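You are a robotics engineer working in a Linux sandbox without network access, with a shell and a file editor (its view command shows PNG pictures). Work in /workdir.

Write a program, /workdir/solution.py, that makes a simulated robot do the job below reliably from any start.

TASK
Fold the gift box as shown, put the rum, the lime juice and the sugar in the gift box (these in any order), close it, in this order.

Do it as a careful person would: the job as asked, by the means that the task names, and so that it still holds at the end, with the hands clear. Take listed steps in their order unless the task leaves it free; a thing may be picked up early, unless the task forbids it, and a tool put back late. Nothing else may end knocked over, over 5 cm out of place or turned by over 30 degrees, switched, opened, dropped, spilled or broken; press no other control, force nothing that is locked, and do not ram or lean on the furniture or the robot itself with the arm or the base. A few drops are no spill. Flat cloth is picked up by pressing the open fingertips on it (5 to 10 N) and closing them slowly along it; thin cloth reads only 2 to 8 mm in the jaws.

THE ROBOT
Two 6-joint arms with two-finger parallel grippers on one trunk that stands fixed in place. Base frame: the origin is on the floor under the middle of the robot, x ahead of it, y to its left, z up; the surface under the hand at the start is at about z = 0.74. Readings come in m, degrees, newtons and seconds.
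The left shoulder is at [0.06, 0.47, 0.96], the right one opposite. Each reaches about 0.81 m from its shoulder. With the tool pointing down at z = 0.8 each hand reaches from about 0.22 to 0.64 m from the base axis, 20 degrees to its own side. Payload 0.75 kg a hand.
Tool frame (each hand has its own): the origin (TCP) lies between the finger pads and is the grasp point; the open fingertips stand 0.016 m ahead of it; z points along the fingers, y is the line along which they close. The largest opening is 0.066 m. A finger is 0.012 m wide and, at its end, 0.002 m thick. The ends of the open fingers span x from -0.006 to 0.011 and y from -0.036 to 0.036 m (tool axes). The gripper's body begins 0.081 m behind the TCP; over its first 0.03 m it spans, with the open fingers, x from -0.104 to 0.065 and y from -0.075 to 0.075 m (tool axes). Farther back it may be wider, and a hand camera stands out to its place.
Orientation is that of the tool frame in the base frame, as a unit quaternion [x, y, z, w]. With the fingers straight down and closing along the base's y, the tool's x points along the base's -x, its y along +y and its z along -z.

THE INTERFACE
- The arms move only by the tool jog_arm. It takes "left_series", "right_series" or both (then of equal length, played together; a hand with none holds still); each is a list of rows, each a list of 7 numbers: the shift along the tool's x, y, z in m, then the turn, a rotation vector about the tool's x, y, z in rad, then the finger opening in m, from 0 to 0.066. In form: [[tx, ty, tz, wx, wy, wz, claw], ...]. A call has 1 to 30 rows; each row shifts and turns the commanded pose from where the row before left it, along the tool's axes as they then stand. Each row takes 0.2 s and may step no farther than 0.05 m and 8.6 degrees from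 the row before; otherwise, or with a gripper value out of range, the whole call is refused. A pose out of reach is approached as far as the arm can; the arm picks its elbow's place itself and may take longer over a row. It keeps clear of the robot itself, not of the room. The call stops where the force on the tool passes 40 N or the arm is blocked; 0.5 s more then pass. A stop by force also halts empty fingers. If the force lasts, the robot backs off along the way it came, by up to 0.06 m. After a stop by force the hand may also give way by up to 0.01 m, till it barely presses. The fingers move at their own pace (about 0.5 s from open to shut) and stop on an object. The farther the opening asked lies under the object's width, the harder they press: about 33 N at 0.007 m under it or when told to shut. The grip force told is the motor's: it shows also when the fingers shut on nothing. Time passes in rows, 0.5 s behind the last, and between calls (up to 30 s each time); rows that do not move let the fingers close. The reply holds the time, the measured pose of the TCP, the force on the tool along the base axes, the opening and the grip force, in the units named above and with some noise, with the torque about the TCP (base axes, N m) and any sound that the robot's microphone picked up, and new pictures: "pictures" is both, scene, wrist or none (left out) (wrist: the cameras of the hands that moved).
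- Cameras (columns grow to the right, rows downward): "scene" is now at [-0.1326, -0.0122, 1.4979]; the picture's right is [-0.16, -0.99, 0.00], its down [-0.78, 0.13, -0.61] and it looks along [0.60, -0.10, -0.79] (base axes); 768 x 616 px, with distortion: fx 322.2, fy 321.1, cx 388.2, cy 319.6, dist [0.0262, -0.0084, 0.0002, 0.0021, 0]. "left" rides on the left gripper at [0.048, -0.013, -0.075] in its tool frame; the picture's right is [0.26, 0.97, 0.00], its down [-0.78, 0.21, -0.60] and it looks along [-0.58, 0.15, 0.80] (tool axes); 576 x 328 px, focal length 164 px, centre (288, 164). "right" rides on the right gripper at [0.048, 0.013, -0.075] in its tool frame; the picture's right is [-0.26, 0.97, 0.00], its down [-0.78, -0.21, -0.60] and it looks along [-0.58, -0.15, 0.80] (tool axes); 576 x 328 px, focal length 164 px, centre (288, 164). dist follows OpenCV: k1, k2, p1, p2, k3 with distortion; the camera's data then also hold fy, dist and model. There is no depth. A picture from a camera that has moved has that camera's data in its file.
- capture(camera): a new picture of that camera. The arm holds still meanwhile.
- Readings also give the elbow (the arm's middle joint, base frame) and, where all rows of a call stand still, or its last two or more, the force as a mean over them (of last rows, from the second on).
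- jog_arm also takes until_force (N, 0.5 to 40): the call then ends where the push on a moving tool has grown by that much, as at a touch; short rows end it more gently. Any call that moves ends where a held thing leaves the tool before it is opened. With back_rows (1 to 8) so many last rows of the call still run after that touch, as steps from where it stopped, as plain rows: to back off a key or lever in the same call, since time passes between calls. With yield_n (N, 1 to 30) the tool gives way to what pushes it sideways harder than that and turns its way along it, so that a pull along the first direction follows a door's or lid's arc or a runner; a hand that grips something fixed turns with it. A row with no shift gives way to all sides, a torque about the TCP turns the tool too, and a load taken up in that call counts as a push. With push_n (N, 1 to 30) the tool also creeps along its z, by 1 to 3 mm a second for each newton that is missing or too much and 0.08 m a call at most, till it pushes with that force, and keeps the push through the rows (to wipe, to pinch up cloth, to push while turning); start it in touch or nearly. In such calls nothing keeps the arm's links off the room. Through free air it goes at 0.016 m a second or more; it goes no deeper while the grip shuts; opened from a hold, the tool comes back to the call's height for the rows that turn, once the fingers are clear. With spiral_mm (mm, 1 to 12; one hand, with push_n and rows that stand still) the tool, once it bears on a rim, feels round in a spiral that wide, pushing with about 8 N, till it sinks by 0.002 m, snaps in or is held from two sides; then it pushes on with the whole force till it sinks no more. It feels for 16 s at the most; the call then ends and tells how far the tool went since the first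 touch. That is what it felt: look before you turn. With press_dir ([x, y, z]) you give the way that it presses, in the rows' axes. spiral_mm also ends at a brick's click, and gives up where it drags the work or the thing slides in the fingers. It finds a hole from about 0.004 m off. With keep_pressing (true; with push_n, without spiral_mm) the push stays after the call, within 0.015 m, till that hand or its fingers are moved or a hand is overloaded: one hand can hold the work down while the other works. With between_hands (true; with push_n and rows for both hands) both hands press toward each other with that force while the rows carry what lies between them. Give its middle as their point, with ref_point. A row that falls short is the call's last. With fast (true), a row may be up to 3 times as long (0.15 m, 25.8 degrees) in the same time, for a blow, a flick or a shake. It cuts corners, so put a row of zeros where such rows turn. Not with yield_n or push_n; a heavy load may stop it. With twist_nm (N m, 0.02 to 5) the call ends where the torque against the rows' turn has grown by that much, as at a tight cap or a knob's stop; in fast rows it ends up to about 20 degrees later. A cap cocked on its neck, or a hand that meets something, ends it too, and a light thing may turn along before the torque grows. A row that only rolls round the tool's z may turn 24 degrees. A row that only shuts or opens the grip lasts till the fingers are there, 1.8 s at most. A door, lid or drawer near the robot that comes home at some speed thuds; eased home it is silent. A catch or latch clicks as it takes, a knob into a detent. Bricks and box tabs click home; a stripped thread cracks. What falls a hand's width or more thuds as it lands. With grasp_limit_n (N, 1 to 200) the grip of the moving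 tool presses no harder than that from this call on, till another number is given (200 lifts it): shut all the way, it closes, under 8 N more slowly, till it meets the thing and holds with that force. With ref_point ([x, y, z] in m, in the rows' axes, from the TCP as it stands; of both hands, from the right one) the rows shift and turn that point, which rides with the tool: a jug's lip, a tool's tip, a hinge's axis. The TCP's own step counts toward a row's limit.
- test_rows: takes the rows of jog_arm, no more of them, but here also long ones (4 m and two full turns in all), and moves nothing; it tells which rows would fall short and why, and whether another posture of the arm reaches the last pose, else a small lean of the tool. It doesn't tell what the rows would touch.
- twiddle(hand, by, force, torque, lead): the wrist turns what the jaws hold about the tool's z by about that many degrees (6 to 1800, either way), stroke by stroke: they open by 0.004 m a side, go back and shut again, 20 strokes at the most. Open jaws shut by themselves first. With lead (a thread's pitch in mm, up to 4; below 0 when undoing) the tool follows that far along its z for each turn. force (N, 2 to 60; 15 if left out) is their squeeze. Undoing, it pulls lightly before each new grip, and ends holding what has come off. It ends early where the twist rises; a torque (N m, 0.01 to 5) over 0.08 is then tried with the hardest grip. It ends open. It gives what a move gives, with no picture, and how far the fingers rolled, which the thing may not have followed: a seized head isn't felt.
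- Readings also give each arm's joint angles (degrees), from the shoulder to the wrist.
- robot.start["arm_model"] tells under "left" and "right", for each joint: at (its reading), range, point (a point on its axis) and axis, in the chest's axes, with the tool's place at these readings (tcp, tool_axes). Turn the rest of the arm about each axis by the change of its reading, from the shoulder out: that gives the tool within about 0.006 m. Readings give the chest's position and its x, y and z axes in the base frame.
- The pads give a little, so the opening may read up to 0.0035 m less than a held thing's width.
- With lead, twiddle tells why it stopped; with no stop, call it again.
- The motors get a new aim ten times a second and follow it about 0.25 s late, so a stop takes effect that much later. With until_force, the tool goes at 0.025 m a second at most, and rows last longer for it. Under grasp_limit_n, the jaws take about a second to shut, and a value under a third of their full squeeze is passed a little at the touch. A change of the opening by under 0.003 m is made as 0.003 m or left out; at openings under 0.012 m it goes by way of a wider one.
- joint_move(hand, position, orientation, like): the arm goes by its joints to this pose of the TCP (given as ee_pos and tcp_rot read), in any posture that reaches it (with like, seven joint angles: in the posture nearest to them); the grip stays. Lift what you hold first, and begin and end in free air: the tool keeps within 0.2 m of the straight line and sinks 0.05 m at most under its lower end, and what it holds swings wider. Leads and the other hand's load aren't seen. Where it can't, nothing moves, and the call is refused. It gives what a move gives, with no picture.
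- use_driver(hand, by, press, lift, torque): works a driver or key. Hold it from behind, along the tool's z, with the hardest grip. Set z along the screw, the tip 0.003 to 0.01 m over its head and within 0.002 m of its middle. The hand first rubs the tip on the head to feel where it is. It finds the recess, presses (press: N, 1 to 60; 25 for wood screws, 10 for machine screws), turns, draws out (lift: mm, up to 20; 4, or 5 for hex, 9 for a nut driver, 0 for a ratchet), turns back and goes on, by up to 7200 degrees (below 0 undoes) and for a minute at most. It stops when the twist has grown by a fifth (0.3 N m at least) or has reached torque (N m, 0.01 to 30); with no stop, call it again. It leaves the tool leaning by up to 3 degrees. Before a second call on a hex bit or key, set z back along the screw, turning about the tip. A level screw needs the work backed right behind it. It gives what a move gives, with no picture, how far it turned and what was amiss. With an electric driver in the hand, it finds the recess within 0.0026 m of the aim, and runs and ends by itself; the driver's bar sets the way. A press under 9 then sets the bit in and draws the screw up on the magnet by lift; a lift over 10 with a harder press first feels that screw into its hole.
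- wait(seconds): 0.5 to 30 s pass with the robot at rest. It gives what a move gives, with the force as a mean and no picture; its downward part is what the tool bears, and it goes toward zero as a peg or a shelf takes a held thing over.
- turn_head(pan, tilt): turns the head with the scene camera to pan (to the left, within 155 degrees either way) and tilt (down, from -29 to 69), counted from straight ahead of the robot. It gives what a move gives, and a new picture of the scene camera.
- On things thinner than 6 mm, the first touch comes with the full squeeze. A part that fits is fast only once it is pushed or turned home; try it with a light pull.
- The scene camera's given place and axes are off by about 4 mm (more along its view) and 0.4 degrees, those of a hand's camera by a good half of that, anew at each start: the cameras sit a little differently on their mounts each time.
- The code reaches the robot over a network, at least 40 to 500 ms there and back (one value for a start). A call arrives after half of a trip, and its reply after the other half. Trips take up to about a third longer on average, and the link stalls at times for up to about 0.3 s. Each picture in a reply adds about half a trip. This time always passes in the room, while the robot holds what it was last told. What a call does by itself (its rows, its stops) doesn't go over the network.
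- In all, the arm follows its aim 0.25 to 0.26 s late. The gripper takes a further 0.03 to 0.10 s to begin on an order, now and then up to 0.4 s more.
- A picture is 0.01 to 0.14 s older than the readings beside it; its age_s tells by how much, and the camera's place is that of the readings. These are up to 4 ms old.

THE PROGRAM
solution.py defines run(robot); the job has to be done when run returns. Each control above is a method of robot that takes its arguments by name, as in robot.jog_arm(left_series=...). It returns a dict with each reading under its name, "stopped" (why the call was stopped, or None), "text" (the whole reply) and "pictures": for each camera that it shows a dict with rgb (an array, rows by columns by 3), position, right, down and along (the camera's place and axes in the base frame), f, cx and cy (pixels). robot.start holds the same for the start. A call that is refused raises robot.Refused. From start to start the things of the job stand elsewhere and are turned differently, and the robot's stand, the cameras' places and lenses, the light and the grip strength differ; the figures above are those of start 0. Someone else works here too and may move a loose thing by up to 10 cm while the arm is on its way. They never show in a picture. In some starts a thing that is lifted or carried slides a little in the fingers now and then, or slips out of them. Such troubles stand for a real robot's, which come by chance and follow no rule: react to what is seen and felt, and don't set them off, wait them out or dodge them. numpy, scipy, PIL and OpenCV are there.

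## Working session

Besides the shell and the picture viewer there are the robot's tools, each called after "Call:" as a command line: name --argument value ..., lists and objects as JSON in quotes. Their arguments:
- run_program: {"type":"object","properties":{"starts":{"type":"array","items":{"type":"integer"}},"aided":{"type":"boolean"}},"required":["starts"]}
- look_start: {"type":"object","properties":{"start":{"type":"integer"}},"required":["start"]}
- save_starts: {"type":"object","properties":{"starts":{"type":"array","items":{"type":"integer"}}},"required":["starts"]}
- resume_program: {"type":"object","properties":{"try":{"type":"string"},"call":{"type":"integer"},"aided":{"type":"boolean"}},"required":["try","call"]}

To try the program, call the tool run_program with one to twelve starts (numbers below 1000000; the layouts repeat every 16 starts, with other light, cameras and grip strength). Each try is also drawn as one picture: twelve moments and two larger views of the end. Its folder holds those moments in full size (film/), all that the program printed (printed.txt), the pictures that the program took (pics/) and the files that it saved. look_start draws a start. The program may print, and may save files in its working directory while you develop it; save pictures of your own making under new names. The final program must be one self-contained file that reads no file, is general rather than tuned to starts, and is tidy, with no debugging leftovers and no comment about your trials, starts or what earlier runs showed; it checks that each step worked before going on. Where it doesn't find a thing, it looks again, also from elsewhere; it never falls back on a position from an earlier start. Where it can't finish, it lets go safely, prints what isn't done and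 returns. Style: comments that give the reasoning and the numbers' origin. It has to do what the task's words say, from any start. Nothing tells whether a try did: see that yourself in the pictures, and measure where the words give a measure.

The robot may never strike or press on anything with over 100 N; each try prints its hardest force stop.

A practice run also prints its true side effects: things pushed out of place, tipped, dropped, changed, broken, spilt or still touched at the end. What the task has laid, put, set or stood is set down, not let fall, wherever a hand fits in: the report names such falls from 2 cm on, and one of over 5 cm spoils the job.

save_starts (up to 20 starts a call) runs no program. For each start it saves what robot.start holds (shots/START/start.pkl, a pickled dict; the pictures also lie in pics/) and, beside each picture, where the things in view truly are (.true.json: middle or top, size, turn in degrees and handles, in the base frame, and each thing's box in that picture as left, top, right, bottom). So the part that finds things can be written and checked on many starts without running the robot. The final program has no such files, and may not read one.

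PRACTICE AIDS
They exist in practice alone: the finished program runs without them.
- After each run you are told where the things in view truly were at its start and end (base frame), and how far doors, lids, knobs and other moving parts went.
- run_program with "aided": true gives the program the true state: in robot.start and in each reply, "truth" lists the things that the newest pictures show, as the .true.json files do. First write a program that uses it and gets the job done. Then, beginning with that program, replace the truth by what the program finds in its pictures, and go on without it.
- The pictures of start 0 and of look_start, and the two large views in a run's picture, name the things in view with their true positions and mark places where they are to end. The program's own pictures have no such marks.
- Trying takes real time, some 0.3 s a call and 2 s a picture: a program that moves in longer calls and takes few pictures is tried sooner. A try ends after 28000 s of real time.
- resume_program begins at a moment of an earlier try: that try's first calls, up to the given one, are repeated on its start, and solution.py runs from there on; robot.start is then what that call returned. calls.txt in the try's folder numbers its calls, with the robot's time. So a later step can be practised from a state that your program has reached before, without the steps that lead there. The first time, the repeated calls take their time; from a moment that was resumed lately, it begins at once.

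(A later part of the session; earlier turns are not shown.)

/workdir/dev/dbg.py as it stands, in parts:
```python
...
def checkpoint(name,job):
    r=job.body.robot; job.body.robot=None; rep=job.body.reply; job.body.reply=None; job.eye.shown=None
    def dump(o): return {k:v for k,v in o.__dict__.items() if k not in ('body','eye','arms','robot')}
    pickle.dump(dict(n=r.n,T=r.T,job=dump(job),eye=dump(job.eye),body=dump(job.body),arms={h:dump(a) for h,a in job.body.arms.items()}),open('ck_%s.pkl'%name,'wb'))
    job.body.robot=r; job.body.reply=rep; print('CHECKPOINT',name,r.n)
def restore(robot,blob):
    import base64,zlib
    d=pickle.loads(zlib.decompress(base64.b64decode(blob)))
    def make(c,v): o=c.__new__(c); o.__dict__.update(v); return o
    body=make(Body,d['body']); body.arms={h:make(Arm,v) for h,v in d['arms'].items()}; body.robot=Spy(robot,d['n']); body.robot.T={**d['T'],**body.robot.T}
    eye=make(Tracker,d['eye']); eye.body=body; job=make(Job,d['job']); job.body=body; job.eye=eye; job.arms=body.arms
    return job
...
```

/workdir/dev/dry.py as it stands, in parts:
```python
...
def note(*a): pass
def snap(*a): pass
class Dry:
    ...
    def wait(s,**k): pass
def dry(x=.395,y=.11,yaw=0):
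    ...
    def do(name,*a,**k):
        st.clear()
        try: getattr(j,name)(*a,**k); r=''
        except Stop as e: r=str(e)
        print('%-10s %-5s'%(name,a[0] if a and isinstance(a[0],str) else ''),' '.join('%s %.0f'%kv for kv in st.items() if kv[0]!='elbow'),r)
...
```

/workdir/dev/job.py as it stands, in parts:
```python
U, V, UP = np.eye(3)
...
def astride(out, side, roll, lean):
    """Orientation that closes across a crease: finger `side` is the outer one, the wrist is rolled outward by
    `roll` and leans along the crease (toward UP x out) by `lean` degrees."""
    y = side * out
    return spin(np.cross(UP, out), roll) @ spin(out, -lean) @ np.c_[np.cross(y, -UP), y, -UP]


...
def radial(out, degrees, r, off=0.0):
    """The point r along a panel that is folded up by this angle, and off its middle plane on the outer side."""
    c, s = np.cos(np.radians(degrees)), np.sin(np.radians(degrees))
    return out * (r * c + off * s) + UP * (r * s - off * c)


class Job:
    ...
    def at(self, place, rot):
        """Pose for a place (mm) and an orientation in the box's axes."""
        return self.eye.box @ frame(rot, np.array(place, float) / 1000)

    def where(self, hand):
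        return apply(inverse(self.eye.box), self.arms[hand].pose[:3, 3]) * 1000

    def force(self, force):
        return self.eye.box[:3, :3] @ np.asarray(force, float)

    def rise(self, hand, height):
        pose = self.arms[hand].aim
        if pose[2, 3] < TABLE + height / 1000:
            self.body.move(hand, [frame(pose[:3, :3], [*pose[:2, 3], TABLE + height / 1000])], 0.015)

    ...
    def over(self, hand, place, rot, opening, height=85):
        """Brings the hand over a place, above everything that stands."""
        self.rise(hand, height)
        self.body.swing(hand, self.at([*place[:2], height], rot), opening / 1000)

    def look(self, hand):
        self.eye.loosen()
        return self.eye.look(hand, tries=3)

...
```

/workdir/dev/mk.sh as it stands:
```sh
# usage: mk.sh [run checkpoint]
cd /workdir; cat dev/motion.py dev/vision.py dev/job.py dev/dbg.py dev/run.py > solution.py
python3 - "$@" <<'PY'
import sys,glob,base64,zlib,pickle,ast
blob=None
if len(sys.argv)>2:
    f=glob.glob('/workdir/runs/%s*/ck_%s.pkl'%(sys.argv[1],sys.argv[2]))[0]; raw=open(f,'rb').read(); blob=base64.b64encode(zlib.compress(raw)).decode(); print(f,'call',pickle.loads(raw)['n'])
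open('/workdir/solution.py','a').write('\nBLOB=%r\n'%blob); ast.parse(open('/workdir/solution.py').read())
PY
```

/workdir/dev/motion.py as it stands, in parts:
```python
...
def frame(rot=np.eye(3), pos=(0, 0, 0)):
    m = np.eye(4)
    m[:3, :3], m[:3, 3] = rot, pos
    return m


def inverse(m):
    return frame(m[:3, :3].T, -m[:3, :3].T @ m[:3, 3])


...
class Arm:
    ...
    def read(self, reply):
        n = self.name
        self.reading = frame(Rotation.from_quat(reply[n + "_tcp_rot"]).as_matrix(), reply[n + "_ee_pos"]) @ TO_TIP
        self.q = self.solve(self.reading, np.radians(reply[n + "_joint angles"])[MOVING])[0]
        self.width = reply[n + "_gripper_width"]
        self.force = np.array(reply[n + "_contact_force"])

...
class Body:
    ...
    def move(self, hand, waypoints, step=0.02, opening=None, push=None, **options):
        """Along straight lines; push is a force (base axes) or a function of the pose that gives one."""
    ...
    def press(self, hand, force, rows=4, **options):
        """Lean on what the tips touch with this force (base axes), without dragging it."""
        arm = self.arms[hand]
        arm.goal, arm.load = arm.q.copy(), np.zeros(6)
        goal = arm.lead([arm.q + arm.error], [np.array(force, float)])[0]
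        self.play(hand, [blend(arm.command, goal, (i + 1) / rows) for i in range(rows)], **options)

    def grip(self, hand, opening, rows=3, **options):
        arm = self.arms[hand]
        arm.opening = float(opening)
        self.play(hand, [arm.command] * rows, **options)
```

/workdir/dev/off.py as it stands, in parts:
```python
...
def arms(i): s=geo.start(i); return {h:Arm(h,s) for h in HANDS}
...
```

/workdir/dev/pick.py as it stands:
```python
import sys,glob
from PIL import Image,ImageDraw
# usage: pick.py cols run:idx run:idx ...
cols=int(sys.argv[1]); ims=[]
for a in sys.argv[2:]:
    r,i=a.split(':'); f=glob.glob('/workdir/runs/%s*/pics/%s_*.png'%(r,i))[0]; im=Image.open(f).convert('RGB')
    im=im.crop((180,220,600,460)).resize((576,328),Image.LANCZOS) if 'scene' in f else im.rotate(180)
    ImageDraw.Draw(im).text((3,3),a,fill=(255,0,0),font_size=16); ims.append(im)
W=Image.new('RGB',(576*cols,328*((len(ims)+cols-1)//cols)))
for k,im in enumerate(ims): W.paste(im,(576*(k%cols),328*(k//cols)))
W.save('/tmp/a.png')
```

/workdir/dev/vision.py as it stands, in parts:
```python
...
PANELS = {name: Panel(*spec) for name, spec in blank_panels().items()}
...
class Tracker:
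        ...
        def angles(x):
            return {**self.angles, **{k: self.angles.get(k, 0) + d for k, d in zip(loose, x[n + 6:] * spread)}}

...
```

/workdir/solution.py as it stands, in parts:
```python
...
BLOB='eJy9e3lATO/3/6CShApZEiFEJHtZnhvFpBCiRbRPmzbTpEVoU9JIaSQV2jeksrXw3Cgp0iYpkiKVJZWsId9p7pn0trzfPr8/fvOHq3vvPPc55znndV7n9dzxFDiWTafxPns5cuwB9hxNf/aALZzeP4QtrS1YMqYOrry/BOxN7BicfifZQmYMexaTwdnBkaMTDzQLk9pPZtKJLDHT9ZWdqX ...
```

Call:
resume_program --try "046_start9" --call 135 --aided true

```text
start 9: the program ran to its end; ended at 452 s after 86 calls; force stops 0; side effects: kit box front is still touched; picture: runs/049_start9/film.png
truly, at the start (base frame, m): gift box middle [0.406, 0.096, 0.741], turned 180.0 degrees; rum middle [0.667, 0.404, 0.751], turned 123.0 degrees; gift box inside top [0.405, 0.094, 0.743], turned 180.0 degrees; lime juice middle [0.609, -0.444, 0.75], turned 69.0 degrees; sugar middle [0.325, -0.393, 0.751], turned -136.0 degrees; gift box front wall middle [0.406, 0.219, 0.741], turned to -0.0 degrees (shut 90.0, open 0.0); gift box wall top middle [0.407, 0.249, 0.741], turned to -0.0 degrees (shut 90.0, open 0.0); gift box right front ear middle [0.288, 0.219, 0.741], turned to -0.0 degrees (shut 90.0, open 0.0); gift box inner wall middle [0.407, 0.278, 0.741], turned to -0.0 degrees (shut 90.0, open 0.0); gift box right side middle [0.287, 0.097, 0.741], turned to 0.0 degrees (shut 90.0, open 0.0); gift box left front ear middle [0.524, 0.217, 0.741], turned to -0.0 degrees (shut 90.0, open 0.0); gift box right lid wing middle [0.296, -0.148, 0.741], turned to 0.0 degrees (shut 90.0, open 0.0); gift box left side middle [0.524, 0.095, 0.741], turned to 0.0 degrees (shut 90.0, open 0.0); gift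 box lid middle [0.404, -0.145, 0.741], turned to 0.0 degrees (shut 90.0, open 0.0); gift box right back ear middle [0.287, -0.026, 0.741], turned to 0.0 degrees (shut 90.0, open 0.0); gift box back wall middle [0.405, -0.027, 0.741], turned to -0.0 degrees (shut 90.0, open 0.0)
truly, at the end (base frame, m): gift box middle [0.359, 0.09, 0.741], turned -178.0 degrees; rum middle [0.667, 0.404, 0.751], turned 123.0 degrees; gift box inside top [0.359, 0.088, 0.743], turned -178.0 degrees; lime juice middle [0.609, -0.444, 0.75], turned 69.0 degrees; sugar middle [0.325, -0.393, 0.751], turned -136.0 degrees; gift box front wall middle [0.354, 0.213, 0.741], turned to -0.1 degrees (shut 90.0, open 0.0); gift box wall top middle [0.353, 0.243, 0.741], turned to 0.5 degrees (shut 90.0, open 0.0); gift box inner wall middle [0.351, 0.272, 0.742], turned to 0.2 degrees (shut 90.0, open 0.0); gift box right back ear middle [0.3, -0.014, 0.769], turned to 75.0 degrees (shut 90.0, open 0.0); gift box left front ear middle [0.423, 0.193, 0.772], turned to 75.1 degrees (shut 90.0, open 0.0); gift box right front ear middle [0.291, 0.188, 0.768], turned to 73.0 degrees (shut 90.0, open 0.0); gift box back wall middle [0.365, -0.034, 0.741], turned to -0.0 degrees (shut 90.0, open 0.0); gift box right side middle [0.267, 0.086, 0.768], turned to 89.0 degrees (shut 90.0, open 0.0); gift box left side middle [0.455, 0.094, 0.768], turned to 80.3 degrees (shut 90.0, open 0.0); gift box lid middle [0.37, -0.151, 0.741], turned to -0.0 degrees (shut 90.0, open 0.0); gift box right lid wing middle [0.262, -0.16, 0.742], turned to 0.1 degrees (shut 90.0, open 0.0)
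truly, parts that move: gift box front wall turns from 90 (shut) to 0 (open) degrees: -0 at the start, -0.1 to 0.5 on the way, -0.1 at the end; gift box wall top turns from 90 (shut) to 0 (open) degrees: -0 at the start, -0 to 0.5 on the way, 0.5 at the end; gift box right front ear turns from 90 (shut) to 0 (open) degrees: -0 at the start, -36.5 to 137.8 on the way, 73 at the end; gift box inner wall turns from 90 (shut) to 0 (open) degrees: -0 at the start, -0 to 0.2 on the way, 0.2 at the end; gift box right side turns from 90 (shut) to 0 (open) degrees: 0 at the start, 0 to 92 on the way, 89 at the end; gift box left front ear turns from 90 (shut) to 0 (open) degrees: -0 at the start, -24.2 to 141.9 on the way, 75.1 at the end; gift box right lid wing turns from 90 (shut) to 0 (open) degrees: 0 at the start, 0 to 0.1 on the way, 0.1 at the end; gift box left side turns from 90 (shut) to 0 (open) degrees: 0 at the start, 0 to 145 on the way, 80.3 at the end
   hold [-2.1 -0.3 -1.9] [ 9.2 13.9 17.6]
   look ('left', 78, 111, 3.7, True) err [3.6 3.3] 0.2
   sweep [ 0.7 -0.2 -0.5]
   at 86 #148 box [0.361, 0.095, 0.741] -178.0 t0 fFE18 nFE-36 fBE1 nBE-37 fS79 nS87
   at 166 #150 box [0.359, 0.094, 0.741] -177.0 t0 fFE-15 nFE-36 fBE-14 nBE-37 fS142 nS87
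   end #152 box [0.359, 0.094, 0.741] -177.0 t0 fFE-24 nFE-36 fBE-23 nBE-37 fS145 nS87
 #155 box [0.359, 0.094, 0.741] -177.0 t0 fFE-3 fBE-8 nBE-37 fS80 nS87
CHECKPOINT side2 155
   hold [ 0.  -3.4 -2. ] [ 5.7  8.7 16.7]
   look ('left', 57, 67, 2.4, True) err [2.6 5.5] 0.4
   ear 3.1 [-1.8  0.  -1.8]
   mid #167 box [0.359, 0.092, 0.742] -177.0 t1 fFE45 fBE-8 nBE-37 fS81
   end #169 box [0.359, 0.092, 0.742] -177.0 t0 fFE142 fBE-8 nBE-37 fS78
 #173 box [0.359, 0.092, 0.741] -177.0 t0 fFE75 fBE-8 nBE-37 fS80
   look ('left', 149, 297, 1.4, True) err [3.1 1.4] 0.1
   ear 2.5 [-1.6  2.  -2.8]
   mid #180 box [0.359, 0.092, 0.743] -177.0 t1 fFE75 nFE46 fBE-8 nBE-37 nS85 BW1
   end #182 box [0.359, 0.092, 0.741] -177.0 t0 fFE75 nFE138 fBE-8 nBE-37 nS83
 #186 box [0.359, 0.092, 0.741] -177.0 t0 nFE73 fBE-8 nBE-37 fS80 nS86
CHECKPOINT front 189
   hold [-0.5  0.2 -0.9] [ 5.4 -3.8 15.9]
   ear 4.2 [-0.5  0.9 -1.9]
   mid #201 box [0.359, 0.089, 0.742] -178.0 t0 fFE75 nFE73 fBE40 fS87 nS86 BW-1
   end #203 box [0.359, 0.089, 0.742] -178.0 t0 nFE73 fBE143 nBE-37 fS79 nS86
 #207 box [0.359, 0.089, 0.741] -178.0 t0 fFE75 nFE73 fBE76 fS80 nS86
   look ('right', 171, 217, 1.1, True) err [3.2 3. ] 0.5
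   ear 2.5 [2.  1.2 3.1]
   mid #214 box [0.359, 0.089, 0.742] -178.0 t0 fFE75 nFE73 fBE76 nBE48 fS80 nS88 BW-1
   end #216 box [0.359, 0.09, 0.741] -178.0 t0 fFE75 nFE73 fBE76 nBE143 fS80 nS92
 #220 box [0.359, 0.09, 0.741] -178.0 t0 fFE75 nFE73 fBE76 nBE75 fS80 nS89
CHECKPOINT ears 220
 #221 box [0.359, 0.09, 0.741] -178.0 t0 fFE75 nFE73 fBE76 nBE75 fS80 nS89
```

```bash
cd /workdir; cat >> dev/job.py <<'E'

    def take_side(self, hand, su, v, side, lean, depth=16):
        """Grips a standing side by its faces from above and stands it upright."""
        wall, rot = ("far" if su > 0 else "near") + " side", astride(su * U, side, 0, lean)

        def pose(stand, rise=0):
            return self.at(np.array([su * 91.5, v, 1.5]) + radial(su * U, stand, 53.2 - depth) - rise * rot[:, 2], rot)

        first = inverse(self.eye.box) @ pose(self.eye.angles[wall], 45)
        self.over(hand, first[:3, 3] * 1000, rot, 50, 85)
        self.look(hand)
        self.body.move(hand, [pose(self.eye.angles[wall], 30), pose(self.eye.angles[wall])], 0.01, opening=0.035)
        self.body.grip(hand, 0, 6, grasp_limit_n=200)
        self.body.move(hand, [pose(90)] * 2)
        note('side', self.arms[hand].width * 1000, 1000 * (self.arms[hand].pose - pose(90))[:3, 3])
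        return pose(90)

    def roll_front(self, u=-10, side=1):
        body, hand = self.body, "left"

        def pose(v, z, roll, opening=0.0):
            """The inner finger's tip is at (v, z)."""
            rot = astride(V, side, roll, 0)
            return self.at(np.array([u, v, z]) + side * rot[:, 1] * opening / 2, rot)

        self.over(hand, (u, 228), astride(V, side, 35, 0), 0, 85)
        body.move(hand, [pose(228, 35, 35)], 0.012)
        self.look(hand)
        body.move(hand, [pose(222, 4, 35)], 0.008)
        held = self.take_side("right", -1, 0, -1, 22)
        body.move("right", [frame(pos=[0, 0, 0.03]) @ held], 0.006)
        snap(body, '   lifted', hand)
        body.move(hand, [pose(212, 3, 35), pose(202, 6, 35)], 0.003)
        snap(body, '   under', hand)
        body.move("right", [held], 0.005)
        body.press("right", -8 * UP)
        snap(body, '   down', hand)
        body.move(hand, [pose(193, 25, 35), pose(175, 42, 35), pose(150, 45, 32), pose(125, 48, 28)], 0.005)
        snap(body, '   half', hand)
        body.move(hand, [pose(101, 50, 24), pose(97, 70, 22)], 0.004, push=self.force(-3 * V))
        snap(body, '   upright', hand)
        path = [(88, 82, 22, 0), (78, 82, 22, 20), (68, 74, 22, 42), (62, 60, 22, 42), (62, 48, 18, 40), (66, 36, 10, 34), (74, 24, 4, 26), (80, 18, 0, 20)]
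        for v, z, roll, opening in path:
            body.move(hand, [pose(v, z, roll, opening)], 0.004, opening=opening / 1000)
            snap(body, '   %d %d' % (v, z), hand)
        body.move(hand, [pose(88, 16, 0, 10)] * 6, opening=0)
        snap(body, '   pinched %.1f' % (self.arms[hand].width * 1000), hand)
        body.grip(hand, 0.04)
        self.rise(hand, 85)
E
cat > /tmp/d.py <<'E'
import sys; sys.path.insert(0,'/workdir/dev')
from dry import *
for pos in ((.36,.09,2),(.36,.06,0),(.35,.06,-8)):
  print(pos)
  for side in (1,-1):
    j=dry(*pos); j.eye.angles={n:(88 if 'side' in n else 75 if 'ear' in n else 0) for n in PANELS}
    j.do('roll_front',-10,side); print(np.degrees(j.arms['right'].q))
E
python3 /tmp/d.py
```

```text
(0.36, 0.09, 2)
roll_front       hands 31 table 39 plate 22 -card -410 straight 72 J5 30 limit 24 
[ 66.   46.4  72.5  14.2  41.9 145. ]
roll_front       hands 49 table 39 plate 22 -card -365 straight 72 J5 30 limit 2 the left hand can't reach [0.3 0.2 0.8]
[ 66.   46.4  72.5  14.2  41.9 145. ]
(0.36, 0.06, 0)
roll_front       hands 31 table 39 plate 22 -card -420 straight 81 J5 31 limit 28 
[ 65.1  41.9  81.5  15.1  37.4 144.6]
roll_front       hands 65 table 39 plate 22 -card -375 straight 81 J5 31 limit 2 the left hand can't reach [0.3 0.1 0.8]
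[ 65.1  41.9  81.5  15.1  37.4 144.6]
(0.35, 0.06, -8)
roll_front       hands 31 table 39 plate 22 -card -451 straight 79 J5 36 limit 27 
[ 67.9  42.6  80.    8.9  36.2 159.6]
roll_front       hands 41 table 39 plate 22 -card -404 straight 79 J5 36 limit 3 the left hand can't reach [0.4 0.1 0.8]
[ 67.9  42.6  80.    8.9  36.2 159.6]
```

```bash
cd /workdir; sed -i 's/self.take_side("right", -1, 0, -1, 22)/self.take_side("right", -1, -15, -1, 22)/' dev/job.py; cat > dev/run.py <<'E'
def run(robot):
    j=restore(robot,BLOB); b=j.body
    try:
        j.roll_front()
        snap(b); checkpoint('front',j)
    except Stop as e: print(e); snap(b,'','left'); j.rise('left',90)
    snap(b)
E
sh dev/mk.sh 049 ears
```

```text
/workdir/runs/049_start9/ck_ears.pkl call 220
```

Call:
resume_program --try "049_start9" --call 220 --aided true

```text
start 9: the program ran to its end; ended at 514 s after 45 calls; force stops 0; side effects: kit box right side is still touched; picture: runs/050_start9/film.png
truly, at the start (base frame, m): gift box middle [0.406, 0.096, 0.741], turned 180.0 degrees; rum middle [0.667, 0.404, 0.751], turned 123.0 degrees; gift box inside top [0.405, 0.094, 0.743], turned 180.0 degrees; lime juice middle [0.609, -0.444, 0.75], turned 69.0 degrees; sugar middle [0.325, -0.393, 0.751], turned -136.0 degrees; gift box front wall middle [0.406, 0.219, 0.741], turned to -0.0 degrees (shut 90.0, open 0.0); gift box wall top middle [0.407, 0.249, 0.741], turned to -0.0 degrees (shut 90.0, open 0.0); gift box right front ear middle [0.288, 0.219, 0.741], turned to -0.0 degrees (shut 90.0, open 0.0); gift box inner wall middle [0.407, 0.278, 0.741], turned to -0.0 degrees (shut 90.0, open 0.0); gift box right side middle [0.287, 0.097, 0.741], turned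 to 0.0 degrees (shut 90.0, open 0.0); gift box left front ear middle [0.524, 0.217, 0.741], turned to -0.0 degrees (shut 90.0, open 0.0); gift box right lid wing middle [0.296, -0.148, 0.741], turned to 0.0 degrees (shut 90.0, open 0.0); gift box left side middle [0.524, 0.095, 0.741], turned to 0.0 degrees (shut 90.0, open 0.0); gift box lid middle [0.404, -0.145, 0.741], turned to 0.0 degrees (shut 90.0, open 0.0); gift box right back ear middle [0.287, -0.026, 0.741], turned to 0.0 degrees (shut 90.0, open 0.0); gift box back wall middle [0.405, -0.027, 0.741], turned to -0.0 degrees (shut 90.0, open 0.0)
truly, at the end (base frame, m): gift box middle [0.363, 0.087, 0.741], turned -179.0 degrees; rum middle [0.667, 0.404, 0.751], turned 123.0 degrees; gift box inside top [0.363, 0.085, 0.743], turned -179.0 degrees; lime juice middle [0.609, -0.444, 0.75], turned 69.0 degrees; sugar middle [0.325, -0.393, 0.751], turned -136.0 degrees; gift box right side middle [0.271, 0.084, 0.768], turned to 90.1 degrees (shut 90.0, open 0.0); gift box right front ear middle [0.297, 0.187, 0.768], turned to 73.1 degrees (shut 90.0, open 0.0); gift box right back ear middle [0.302, -0.016, 0.768], turned to 74.9 degrees (shut 90.0, open 0.0); gift box inner wall middle [0.359, 0.254, 0.769], turned to 3.9 degrees (shut 90.0, open 0.0); gift box front wall middle [0.36, 0.21, 0.742], turned to -0.0 degrees (shut 90.0, open 0.0); gift box left front ear middle [0.429, 0.189, 0.773], turned to 75.2 degrees (shut 90.0, open 0.0); gift box wall top middle [0.359, 0.238, 0.744], turned to 54.5 degrees (shut 90.0, open 0.0); gift box back wall middle [0.366, -0.037, 0.741], turned to 0.1 degrees (shut 90.0, open 0.0); gift box left side middle [0.459, 0.089, 0.768], turned to 80.1 degrees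 (shut 90.0, open 0.0); gift box left back ear middle [0.433, -0.012, 0.772], turned to 75.8 degrees (shut 90.0, open 0.0); gift box right lid wing middle [0.261, -0.161, 0.742], turned to 0.1 degrees (shut 90.0, open 0.0)
truly, parts that move: gift box front wall turns from 90 (shut) to 0 (open) degrees: -0 at the start, -0.1 to 8.8 on the way, -0 at the end; gift box wall top turns from 90 (shut) to 0 (open) degrees: -0 at the start, -0 to 97.4 on the way, 54.5 at the end; gift box right front ear turns from 90 (shut) to 0 (open) degrees: -0 at the start, -36.5 to 137.8 on the way, 73.1 at the end; gift box inner wall turns from 90 (shut) to 0 (open) degrees: -0 at the start, -0 to 14.6 on the way, 3.9 at the end; gift box right side turns from 90 (shut) to 0 (open) degrees: 0 at the start, 0 to 92 on the way, 90.1 at the end; gift box left front ear turns from 90 (shut) to 0 (open) degrees: -0 at the start, -24.2 to 141.9 on the way, 75.2 at the end; gift box right lid wing turns from 90 (shut) to 0 (open) degrees: 0 at the start, 0 to 0.1 on the way, 0.1 at the end; gift box left side turns from 90 (shut) to 0 (open) degrees: 0 at the start, 0 to 145 on the way, 80.1 at the end
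   look ('right', 75, 118, 0.6, True) err [3.5 0.9] -0.2
   side 1.7 [0.4 0.8 2.5]
   lifted #234 box [0.362, 0.088, 0.753] -178.0 t6 FW1 fFE75 nFE73 fBE76 nBE75 fS80 nS84 BW-1
   under #236 box [0.362, 0.088, 0.754] -178.0 t6 FW1 fFE75 nFE73 fBE76 nBE75 fS80 nS84 BW-1
   down #239 box [0.363, 0.088, 0.741] -178.0 t0 FW5 WT3 IW2 fFE75 nFE73 fBE76 nBE75 fS80 nS90
   half #241 box [0.363, 0.087, 0.741] -179.0 t0 FW9 WT97 IW15 fFE75 nFE73 fBE76 nBE75 fS80 nS90
   upright #243 box [0.363, 0.086, 0.741] -179.0 t0 WT54 IW4 fFE75 nFE73 fBE76 nBE75 fS80 nS90
   88 82 #245 box [0.363, 0.086, 0.741] -179.0 t0 WT54 IW4 fFE75 nFE73 fBE76 nBE75 fS80 nS90
   78 82 #247 box [0.363, 0.086, 0.741] -179.0 t0 WT54 IW4 fFE75 nFE73 fBE76 nBE75 fS80 nS90
   68 74 #249 box [0.363, 0.087, 0.741] -179.0 t0 WT54 IW4 fFE75 nFE73 fBE76 nBE75 fS80 nS90
   62 60 #251 box [0.363, 0.087, 0.741] -179.0 t0 WT54 IW4 fFE75 nFE73 fBE76 nBE75 fS80 nS90
   62 48 #253 box [0.363, 0.087, 0.741] -179.0 t0 WT54 IW4 fFE75 nFE73 fBE76 nBE75 fS80 nS90
   66 36 #255 box [0.363, 0.087, 0.741] -179.0 t0 WT54 IW4 fFE75 nFE73 fBE76 nBE75 fS80 nS90
   74 24 #257 box [0.363, 0.087, 0.741] -179.0 t0 WT54 IW4 fFE75 nFE73 fBE76 nBE75 fS80 nS90
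   80 18 #259 box [0.363, 0.087, 0.741] -179.0 t0 WT54 IW4 fFE75 nFE73 fBE76 nBE75 fS80 nS90
   pinched 0.0 #261 box [0.363, 0.087, 0.741] -179.0 t0 WT54 IW4 fFE75 nFE73 fBE76 nBE75 fS80 nS90
 #264 box [0.363, 0.087, 0.741] -179.0 t0 WT54 IW4 fFE75 nFE73 fBE76 nBE75 fS80 nS90
CHECKPOINT front 264
 #265 box [0.363, 0.087, 0.741] -179.0 t0 WT54 IW4 fFE75 nFE73 fBE76 nBE75 fS80 nS90
```

```bash
cd /workdir; python3 - <<'E'
s=open('dev/job.py').read()
i=s.index("    def roll_front")
s=s[:i]+'''    def front_pose(self, v, z, roll, opening=0.0):
        """The inner finger's tip is at (v, z)."""
        rot = astride(V, 1, roll, 0)
        return self.at(np.array([-10, v, z]) + rot[:, 1] * opening / 2, rot)

    def under_front(self):
        body, hand, pose = self.body, "left", self.front_pose
        self.over(hand, (-10, 228), astride(V, 1, 35, 0), 0, 85)
        body.move(hand, [pose(228, 35, 35)], 0.012)
        self.look(hand)
        body.move(hand, [pose(222, 4, 35)], 0.008)
        held = self.take_side("right", -1, -15, -1, 22)
        body.move("right", [frame(pos=[0, 0, 0.03]) @ held], 0.006)
        body.move(hand, [pose(212, 3, 35), pose(203, 6, 35)], 0.003)
        body.move("right", [held], 0.005)
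        body.press("right", -8 * UP)
        snap(body, '   down', hand)

    def roll_front(self):
        body, hand, pose = self.body, "left", self.front_pose
        roll = lambda a: np.interp(a, [50, 90], [35, 22])
        tip = lambda a: np.array([0, 96.7, 1.5]) + radial(V, a, 111, 4) - np.interp(a, [10, 60, 90], [8, 13, 20]) * radial(V, max(a, 72), 1)
        for part in np.array_split(np.arange(10, 91, 2.5), 3):
            body.move(hand, [pose(*tip(a)[1:], roll(a)) for a in part], push=self.force(-2 * V))
            snap(body, '   at %.0f' % part[-1], hand)
        path = [(84, 92, 22, 0), (70, 86, 22, 20), (60, 74, 22, 48), (56, 60, 22, 48), (58, 47, 18, 44), (64, 35, 10, 36), (73, 24, 4, 27), (80, 18, 0, 20)]
        for v, z, roll, opening in path:
            body.move(hand, [pose(v, z, roll, opening)], 0.004, opening=opening / 1000)
            snap(body, '   %d %d' % (v, z), hand)
        body.move(hand, [pose(88, 16, 0, 10)] * 6, opening=0)
        snap(body, '   pinched %.1f' % (self.arms[hand].width * 1000), hand)
        body.grip(hand, 0.04)
        self.rise(hand, 85)
'''
open('dev/job.py','w').write(s)
E
cat > dev/run.py <<'E'
def run(robot):
    j=restore(robot,BLOB); b=j.body
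    try:
        j.under_front(); checkpoint('under',j)
        j.roll_front()
        snap(b); checkpoint('front',j)
    except Stop as e: print(e); snap(b,'','left'); j.rise('left',90)
    snap(b)
E
sh dev/mk.sh 049 ears
```

```text
/workdir/runs/049_start9/ck_ears.pkl call 220
```

Call:
resume_program --try "049_start9" --call 220 --aided true

```text
start 9: the program ran to its end; ended at 517 s after 45 calls; force stops 0; side effects: kit box right side is still touched; picture: runs/051_start9/film.png
truly, at the start (base frame, m): gift box middle [0.406, 0.096, 0.741], turned 180.0 degrees; rum middle [0.667, 0.404, 0.751], turned 123.0 degrees; gift box inside top [0.405, 0.094, 0.743], turned 180.0 degrees; lime juice middle [0.609, -0.444, 0.75], turned 69.0 degrees; sugar middle [0.325, -0.393, 0.751], turned -136.0 degrees; gift box front wall middle [0.406, 0.219, 0.741], turned to -0.0 degrees (shut 90.0, open 0.0); gift box wall top middle [0.407, 0.249, 0.741], turned to -0.0 degrees (shut 90.0, open 0.0); gift box right front ear middle [0.288, 0.219, 0.741], turned to -0.0 degrees (shut 90.0, open 0.0); gift box inner wall middle [0.407, 0.278, 0.741], turned to -0.0 degrees (shut 90.0, open 0.0); gift box right side middle [0.287, 0.097, 0.741], turned to 0.0 degrees (shut 90.0, open 0.0); gift box left front ear middle [0.524, 0.217, 0.741], turned to -0.0 degrees (shut 90.0, open 0.0); gift box right lid wing middle [0.296, -0.148, 0.741], turned to 0.0 degrees (shut 90.0, open 0.0); gift box left side middle [0.524, 0.095, 0.741], turned to 0.0 degrees (shut 90.0, open 0.0); gift box lid middle [0.404, -0.145, 0.741], turned to 0.0 degrees (shut 90.0, open 0.0); gift box right back ear middle [0.287, -0.026, 0.741], turned to 0.0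 degrees (shut 90.0, open 0.0); gift box back wall middle [0.405, -0.027, 0.741], turned to -0.0 degrees (shut 90.0, open 0.0)
truly, at the end (base frame, m): gift box middle [0.362, 0.089, 0.741], turned -178.0 degrees; rum middle [0.667, 0.404, 0.751], turned 123.0 degrees; gift box inside top [0.362, 0.088, 0.743], turned -178.0 degrees; lime juice middle [0.609, -0.444, 0.75], turned 69.0 degrees; sugar middle [0.325, -0.393, 0.751], turned -136.0 degrees; gift box inner wall middle [0.358, 0.197, 0.806], turned to 34.1 degrees (shut 90.0, open 0.0); gift box right side middle [0.27, 0.086, 0.768], turned to 90.0 degrees (shut 90.0, open 0.0); gift box wall top middle [0.357, 0.218, 0.786], turned to 56.1 degrees (shut 90.0, open 0.0); gift box front wall middle [0.357, 0.203, 0.762], turned to 50.9 degrees (shut 90.0, open 0.0); gift box right front ear middle [0.296, 0.182, 0.768], turned to 87.3 degrees (shut 90.0, open 0.0); gift box right back ear middle [0.302, -0.014, 0.768], turned to 74.9 degrees (shut 90.0, open 0.0); gift box back wall middle [0.366, -0.034, 0.741], turned to 0.1 degrees (shut 90.0, open 0.0); gift box left side middle [0.458, 0.093, 0.768], turned to 80.1 degrees (shut 90.0, open 0.0); gift box left back ear middle [0.433, -0.009, 0.772], turned to 75.7 degrees (shut 90.0, open 0.0); gift box right lid wing middle [0.262, -0.159, 0.742], turned to 0.1 degrees (shut 90.0, open 0.0); gift box lid middle [0.37, -0.152, 0.742], turned to -0.1 degrees (shut 90.0, open 0.0)
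truly, parts that move: gift box front wall turns from 90 (shut) to 0 (open) degrees: -0 at the start, -0.1 to 90.5 on the way, 50.9 at the end; gift box wall top turns from 90 (shut) to 0 (open) degrees: -0 at the start, -0 to 97.6 on the way, 56.1 at the end; gift box right front ear turns from 90 (shut) to 0 (open) degrees: -0 at the start, -0 to 90.1 on the way, 87.3 at the end; gift box inner wall turns from 90 (shut) to 0 (open) degrees: -0 at the start, -0 to 63.4 on the way, 34.1 at the end; gift box right side turns from 90 (shut) to 0 (open) degrees: 0 at the start, 0 to 90.6 on the way, 90 at the end; gift box left front ear turns from 90 (shut) to 0 (open) degrees: -0 at the start, -0 to 103.7 on the way, 80.1 at the end; gift box right lid wing turns from 90 (shut) to 0 (open) degrees: 0 at the start, 0 to 0.1 on the way, 0.1 at the end; gift box left side turns from 90 (shut) to 0 (open) degrees: 0 at the start, 0 to 90.7 on the way, 80.1 at the end
   look ('right', 79, 130, 0.7, True) err [3.7 1.1] -0.2
   side 1.7 [0.6 1.  2. ]
   down #237 box [0.361, 0.09, 0.741] -178.0 t0 FW5 WT3 IW3 fFE75 nFE73 fBE76 nBE75 fS80 nS90
CHECKPOINT under 237
   at 35 #239 box [0.361, 0.09, 0.741] -178.0 t0 FW19 WT16 IW13 fFE75 nFE74 fBE76 nBE75 fS80 nS87
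   at 62 #241 box [0.361, 0.089, 0.741] -178.0 t0 FW48 WT18 IW11 fFE77 nFE86 fBE76 nBE75 fS78 nS89
   at 90 #243 box [0.361, 0.089, 0.741] -178.0 t0 FW81 WT14 IW7 fFE87 nFE89 fBE76 nBE75 fS75 nS90
   84 92 #245 box [0.361, 0.089, 0.741] -178.0 t0 FW90 WT13 IW6 fFE92 nFE90 fBE76 nBE75 fS75 nS90
   70 86 #247 box [0.361, 0.089, 0.741] -178.0 t0 FW90 WT27 IW14 fFE96 nFE90 fBE76 nBE75 fS76 nS90
   60 74 #249 box [0.361, 0.089, 0.741] -178.0 t0 FW90 WT49 IW13 fFE100 nFE90 fBE76 nBE75 fS79 nS90
   56 60 #251 box [0.361, 0.089, 0.741] -178.0 t0 FW90 WT68 IW13 fFE104 nFE90 fBE76 nBE75 fS84 nS90
   58 47 #253 box [0.361, 0.089, 0.741] -178.0 t0 FW89 WT93 IW13 fFE96 nFE90 fBE76 nBE75 fS91 nS90
   64 35 #255 box [0.361, 0.089, 0.741] -178.0 t0 FW90 WT97 IW32 fFE90 nFE90 fBE76 nBE75 fS90 nS90
   73 24 #257 box [0.362, 0.089, 0.741] -178.0 t0 FW90 WT98 IW54 fFE90 nFE90 fBE76 nBE75 fS90 nS90
   80 18 #259 box [0.361, 0.089, 0.741] -178.0 t0 FW90 WT98 IW61 fFE90 nFE90 fBE76 nBE75 fS90 nS90
   pinched 19.9 #261 box [0.362, 0.089, 0.741] -178.0 t0 FW89 WT97 IW63 fFE90 nFE90 fBE76 nBE75 fS90 nS90
 #264 box [0.362, 0.089, 0.741] -178.0 t0 FW51 WT56 IW34 nFE87 fBE76 nBE75 fS80 nS90
CHECKPOINT front 264
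 #265 box [0.362, 0.089, 0.741] -178.0 t0 FW51 WT56 IW34 nFE87 fBE76 nBE75 fS80 nS90
```

```bash
cd /workdir; ls runs/051_start9/pics/*.png | tail -14 | tr '\n' ' '; tail -12 runs/051_start9/calls.txt | cut -c1-200; L=($(ls runs/051_start9/pics/*left.png | tail -6 | sed 's/.*\///; s/_.*//')); python3 dev/pick.py 2 051:${L[0]} 051:${L[2]} 051:${L[4]} 051:${L[5]}
```

```text
runs/051_start9/pics/288_left.png runs/051_start9/pics/290_left.png runs/051_start9/pics/292_left.png runs/051_start9/pics/294_left.png runs/051_start9/pics/296_left.png runs/051_start9/pics/298_left.png runs/051_start9/pics/301_left.png runs/051_start9/pics/303_left.png runs/051_start9/pics/305_left.png runs/051_start9/pics/307_left.png runs/051_start9/pics/309_left.png runs/051_start9/pics/311_left.png runs/051_start9/pics/314_scene.png runs/051_start9/pics/315_scene.png 254 506.5 s jog_arm
255 506.7 s capture
256 508.6 s jog_arm
257 508.8 s capture
258 510.4 s jog_arm
259 510.6 s capture
260 512.5 s jog_arm
261 512.7 s capture
262 515.0 s jog_arm
263 516.7 s jog_arm
264 516.9 s capture
265 517.1 s capture
```

View /tmp/a.png

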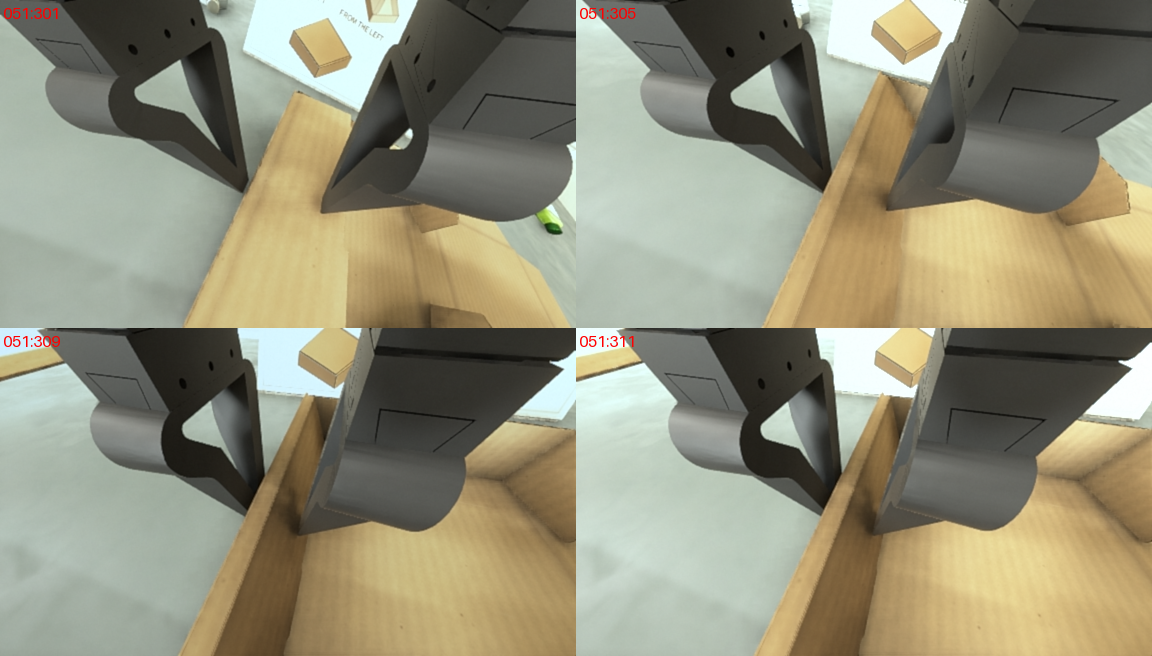

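```bash
cd /workdir; python3 - <<'E'
s=open('dev/job.py').read()
s=s.replace("""            snap(body, '   %d %d' % (v, z), hand)
        body.move(hand, [pose(88, 16, 0, 10)] * 6, opening=0)
        snap(body, '   pinched %.1f' % (self.arms[hand].width * 1000), hand)
        body.grip(hand, 0.04)
        self.rise(hand, 85)
""","")
open('dev/job.py','w').write(s)
E
cat > dev/run.py <<'E'
def run(robot):
    j=restore(robot,BLOB); b=j.body; pose=j.front_pose
    def tell(t):
        T=b.robot; snap(b,'%s w%.1f g%.0f %s f%s'%(t,b.arms['left'].width*1000,b.reply['left_grasp_force'],j.where('left'),b.arms['left'].force),'left')
        print('     ',[b.robot.T['gift box '+n]['now'] for n in ('front wall','wall top','inner wall')])
    try:
        j.roll_front(); tell('down'); checkpoint('rolled',j)
        b.grip('left',0,8); tell('shut')
        b.robot.wait(seconds=5); tell('waited')
        b.move('left',[pose(84,20,8,14)]*3); tell('roll8')
        b.move('left',[pose(86,20,15,12)]*3); tell('roll15')
        b.move('left',[pose(88,16,0,10)]*4); tell('roll0')
        b.grip('left',0.04); tell('open')
        j.rise('left',85)
        snap(b); checkpoint('front',j)
    except Stop as e: print(e); snap(b,'','left'); j.rise('left',90)
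E
sh dev/mk.sh 051 under
```

```text
/workdir/runs/051_start9/ck_under.pkl call 237
```

Call:
resume_program --try "051_start9" --call 237 --aided true

```text
start 9: the program ran to its end; ended at 509 s after 15 calls; force stops 0; side effects: kit box inner is still touched; kit box right side is still touched; picture: runs/052_start9/film.png
truly, at the start (base frame, m): gift box middle [0.406, 0.096, 0.741], turned 180.0 degrees; rum middle [0.667, 0.404, 0.751], turned 123.0 degrees; gift box inside top [0.405, 0.094, 0.743], turned 180.0 degrees; lime juice middle [0.609, -0.444, 0.75], turned 69.0 degrees; sugar middle [0.325, -0.393, 0.751], turned -136.0 degrees; gift box front wall middle [0.406, 0.219, 0.741], turned to -0.0 degrees (shut 90.0, open 0.0); gift box wall top middle [0.407, 0.249, 0.741], turned to -0.0 degrees (shut 90.0, open 0.0); gift box right front ear middle [0.288, 0.219, 0.741], turned to -0.0 degrees (shut 90.0, open 0.0); gift box inner wall middle [0.407, 0.278, 0.741], turned to -0.0 degrees (shut 90.0, open 0.0); gift box right side middle [0.287, 0.097, 0.741], turned to 0.0 degrees (shut 90.0, open 0.0); gift box left front ear middle [0.524, 0.217, 0.741], turned to -0.0 degrees (shut 90.0, open 0.0); gift box right lid wing middle [0.296, -0.148, 0.741], turned to 0.0 degrees (shut 90.0, open 0.0); gift box left side middle [0.524, 0.095, 0.741], turned to 0.0 degrees (shut 90.0, open 0.0); gift box lid middle [0.404, -0.145, 0.741], turned to 0.0 degrees (shut 90.0, open 0.0); gift box right back ear middle [0.287, -0.026, 0.741], turned to 0.0 degrees (shut 90.0, open 0.0); gift box back wall middle [0.405, -0.027, 0.741], turned to -0.0 degrees (shut 90.0, open 0.0)
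truly, at the end (base frame, m): gift box middle [0.362, 0.09, 0.742], turned -178.0 degrees; rum middle [0.667, 0.404, 0.751], turned 123.0 degrees; gift box inside top [0.362, 0.089, 0.743], turned -178.0 degrees; lime juice middle [0.609, -0.444, 0.75], turned 69.0 degrees; sugar middle [0.325, -0.393, 0.751], turned -136.0 degrees; gift box right side middle [0.27, 0.087, 0.769], turned to 89.6 degrees (shut 90.0, open 0.0); gift box inner wall middle [0.357, 0.2, 0.81], turned to 26.1 degrees (shut 90.0, open 0.0); gift box wall top middle [0.357, 0.219, 0.787], turned to 54.3 degrees (shut 90.0, open 0.0); gift box front wall middle [0.357, 0.203, 0.763], turned to 51.2 degrees (shut 90.0, open 0.0); gift box right front ear middle [0.296, 0.182, 0.769], turned to 87.0 degrees (shut 90.0, open 0.0); gift box right back ear middle [0.302, -0.013, 0.768], turned to 74.9 degrees (shut 90.0, open 0.0); gift box left front ear middle [0.425, 0.191, 0.774], turned to 79.4 degrees (shut 90.0, open 0.0); gift box back wall middle [0.367, -0.033, 0.741], turned to 0.3 degrees (shut 90.0, open 0.0); gift box left side middle [0.458, 0.094, 0.768], turned to 79.9 degrees (shut 90.0, open 0.0); gift box left back ear middle [0.434, -0.008, 0.773], turned to 75.7 degrees (shut 90.0, open 0.0); gift box right lid wing middle [0.264, -0.159, 0.742], turned to 1.4 degrees (shut 90.0, open 0.0)
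truly, parts that move: gift box front wall turns from 90 (shut) to 0 (open) degrees: -0 at the start, -0.1 to 90.5 on the way, 51.2 at the end; gift box wall top turns from 90 (shut) to 0 (open) degrees: -0 at the start, -0 to 97.4 on the way, 54.3 at the end; gift box right front ear turns from 90 (shut) to 0 (open) degrees: -0 at the start, -0 to 90.1 on the way, 87 at the end; gift box inner wall turns from 90 (shut) to 0 (open) degrees: -0 at the start, -0 to 53.5 on the way, 26.1 at the end; gift box right side turns from 90 (shut) to 0 (open) degrees: 0 at the start, 0 to 90.6 on the way, 89.6 at the end; gift box left front ear turns from 90 (shut) to 0 (open) degrees: -0 at the start, -0 to 103.3 on the way, 79.4 at the end; gift box right lid wing turns from 90 (shut) to 0 (open) degrees: 0 at the start, 0 to 1.4 on the way, 1.4 at the end; gift box left side turns from 90 (shut) to 0 (open) degrees: 0 at the start, 0 to 90.5 on the way, 79.9 at the end
   at 35 #239 box [0.361, 0.09, 0.741] -178.0 t0 FW19 WT15 IW13 fFE75 nFE74 fBE76 nBE75 fS80 nS87
   at 62 #241 box [0.361, 0.089, 0.741] -178.0 t0 FW48 WT18 IW11 fFE77 nFE86 fBE76 nBE75 fS78 nS89
   at 90 #243 box [0.361, 0.089, 0.741] -178.0 t0 FW81 WT13 IW7 fFE87 nFE89 fBE76 nBE75 fS75 nS90
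stopped in row 3 (left hand): the held thing left the tool; the commanded pose is now the measured one
 #251 box [0.361, 0.089, 0.741] -178.0 t0 FW90 WT97 IW54 fFE90 nFE90 fBE76 nBE75 fS90 nS90
```

```bash
cd /workdir; python3 - <<'E'
s=open('dev/job.py').read()
s=s.replace("""            body.move(hand, [pose(v, z, roll, opening)], 0.004, opening=opening / 1000)
""","""            try:
                body.move(hand, [pose(v, z, roll, opening)], 0.004, opening=opening / 1000)
            except Stop as e:
                note(e)
""")
s=s.replace("""            snap(body, '   at %.0f' % part[-1], hand)
        path = [(84""","""        path = [(84""")
open('dev/job.py','w').write(s)
E
sh dev/mk.sh 051 under
```

```text
/workdir/runs/051_start9/ck_under.pkl call 237
```

Call:
resume_program --try "051_start9" --call 237 --aided true

```text
start 9: the program ran to its end; ended at 527 s after 26 calls; force stops 0; side effects: kit box right side is still touched; picture: runs/053_start9/film.png
truly, at the start (base frame, m): gift box middle [0.406, 0.096, 0.741], turned 180.0 degrees; rum middle [0.667, 0.404, 0.751], turned 123.0 degrees; gift box inside top [0.405, 0.094, 0.743], turned 180.0 degrees; lime juice middle [0.609, -0.444, 0.75], turned 69.0 degrees; sugar middle [0.325, -0.393, 0.751], turned -136.0 degrees; gift box front wall middle [0.406, 0.219, 0.741], turned to -0.0 degrees (shut 90.0, open 0.0); gift box wall top middle [0.407, 0.249, 0.741], turned to -0.0 degrees (shut 90.0, open 0.0); gift box right front ear middle [0.288, 0.219, 0.741], turned to -0.0 degrees (shut 90.0, open 0.0); gift box inner wall middle [0.407, 0.278, 0.741], turned to -0.0 degrees (shut 90.0, open 0.0); gift box right side middle [0.287, 0.097, 0.741],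 turned to 0.0 degrees (shut 90.0, open 0.0); gift box left front ear middle [0.524, 0.217, 0.741], turned to -0.0 degrees (shut 90.0, open 0.0); gift box right lid wing middle [0.296, -0.148, 0.741], turned to 0.0 degrees (shut 90.0, open 0.0); gift box left side middle [0.524, 0.095, 0.741], turned to 0.0 degrees (shut 90.0, open 0.0); gift box lid middle [0.404, -0.145, 0.741], turned to 0.0 degrees (shut 90.0, open 0.0); gift box right back ear middle [0.287, -0.026, 0.741], turned to 0.0 degrees (shut 90.0, open 0.0); gift box back wall middle [0.405, -0.027, 0.741], turned to -0.0 degrees (shut 90.0, open 0.0)
truly, at the end (base frame, m): gift box middle [0.363, 0.088, 0.744], turned -178.0 degrees; rum middle [0.667, 0.404, 0.751], turned 123.0 degrees; gift box inside top [0.363, 0.086, 0.746], turned -178.0 degrees; lime juice middle [0.609, -0.444, 0.75], turned 69.0 degrees; sugar middle [0.325, -0.393, 0.751], turned -136.0 degrees; gift box right side middle [0.272, 0.086, 0.771], turned to 90.0 degrees (shut 90.0, open 0.0); gift box wall top middle [0.361, 0.183, 0.796], turned to 69.7 degrees (shut 90.0, open 0.0); gift box inner wall middle [0.361, 0.178, 0.771], turned to 108.6 degrees (shut 90.0, open 0.0); gift box front wall middle [0.361, 0.185, 0.768], turned to 89.8 degrees (shut 90.0, open 0.0); gift box right back ear middle [0.303, -0.014, 0.773], turned to 74.8 degrees (shut 90.0, open 0.0); gift box back wall middle [0.367, -0.035, 0.747], turned to -1.9 degrees (shut 90.0, open 0.0); gift box left side middle [0.456, 0.091, 0.771], turned to 88.3 degrees (shut 90.0, open 0.0); gift box left back ear middle [0.43, -0.01, 0.774], turned to 75.7 degrees (shut 90.0, open 0.0); gift box right lid wing middle [0.263, -0.16, 0.744], turned to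 0.1 degrees (shut 90.0, open 0.0); gift box lid middle [0.37, -0.153, 0.744], turned to -1.0 degrees (shut 90.0, open 0.0); gift box left lid wing middle [0.478, -0.154, 0.744], turned to 0.1 degrees (shut 90.0, open 0.0)
truly, parts that move: gift box front wall turns from 90 (shut) to 0 (open) degrees: -0 at the start, -0 to 90.5 on the way, 89.8 at the end; gift box wall top turns from 90 (shut) to 0 (open) degrees: -0 at the start, -0 to 97.4 on the way, 69.7 at the end; gift box right front ear turns from 90 (shut) to 0 (open) degrees: -0 at the start, -0 to 90.1 on the way, 89.6 at the end; gift box inner wall turns from 90 (shut) to 0 (open) degrees: -0 at the start, -0 to 109.3 on the way, 108.6 at the end; gift box right side turns from 90 (shut) to 0 (open) degrees: 0 at the start, 0 to 90.5 on the way, 90 at the end; gift box left front ear turns from 90 (shut) to 0 (open) degrees: -0 at the start, -0 to 103.8 on the way, 89.6 at the end; gift box right lid wing turns from 90 (shut) to 0 (open) degrees: 0 at the start, 0 to 0.1 on the way, 0.1 at the end; gift box left side turns from 90 (shut) to 0 (open) degrees: 0 at the start, 0 to 90.9 on the way, 88.3 at the end
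   stopped in row 3 (left hand): the held thing left the tool; the commanded pose is now the measured one
   stopped in row 3 (left hand): the held thing left the tool; the commanded pose is now the measured one
   stopped in row 3 (left hand): the held thing left the tool; the commanded pose is now the measured one
down w19.9 g32 [-8.5 84.4 21.6] f[ 1.  -1.9  3.5] #249 box [0.362, 0.088, 0.741] -179.0 t0 FW89 WT96 IW64 fFE90 nFE90 fBE76 nBE75 fS90 nS90
      [88.9, 96.1, 64.0]
CHECKPOINT rolled 249
shut w19.9 g31 [-8.4 84.4 21.5] f[ 1.5 -1.7  2.6] #251 box [0.362, 0.087, 0.741] -179.0 t0 FW89 WT95 IW66 fFE90 nFE90 fBE76 nBE75 fS90 nS90
      [88.9, 94.9, 65.7]
waited w19.9 g31 [-8.4 84.4 21.5] f[ 1.5 -1.7  2.6] #253 box [0.363, 0.087, 0.742] -179.0 t0 FW89 WT92 IW70 fFE90 nFE90 fBE76 nBE75 fS90 nS90
      [88.9, 92.1, 69.6]
roll8 w13.2 g33 [-7.5 87.3 21.9] f[ 5.1 -7.9  5.2] #255 box [0.363, 0.087, 0.741] -179.0 t0 FW89 WT74 IW98 fFE90 nFE90 fBE76 nBE75 fS88 nS90
      [89.2, 73.7, 98.1]
roll15 w12.6 g33 [-7.4 88.3 22.1] f[ 7.7 -9.   5.3] #257 box [0.363, 0.087, 0.744] -179.0 t2 FW90 WT70 IW106 fFE90 nFE90 fBE76 nBE75 fS88 nS90 BW-2
      [89.5, 69.8, 105.6]
roll0 w9.2 g22 [-7.4 90.2 20.7] f[-7.3  7.1 17.8] #259 box [0.363, 0.088, 0.744] -178.0 t2 FW90 WT69 IW109 fFE90 nFE90 fBE76 nBE75 fS88 nS90 BW-2
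      [89.9, 69.4, 109.3]
open w40.3 g0 [-6.6 91.1 20.6] f[-1.2  1.4  0.2] #261 box [0.363, 0.088, 0.744] -178.0 t2 FW90 WT70 IW109 fFE90 nFE90 fBE76 nBE75 fS88 nS90 BW-2
      [89.8, 69.7, 108.7]
 #263 box [0.363, 0.088, 0.744] -178.0 t2 FW90 WT70 IW109 fBE76 nBE75 fS88 nS90 LID-1 BW-2
CHECKPOINT front 263
```

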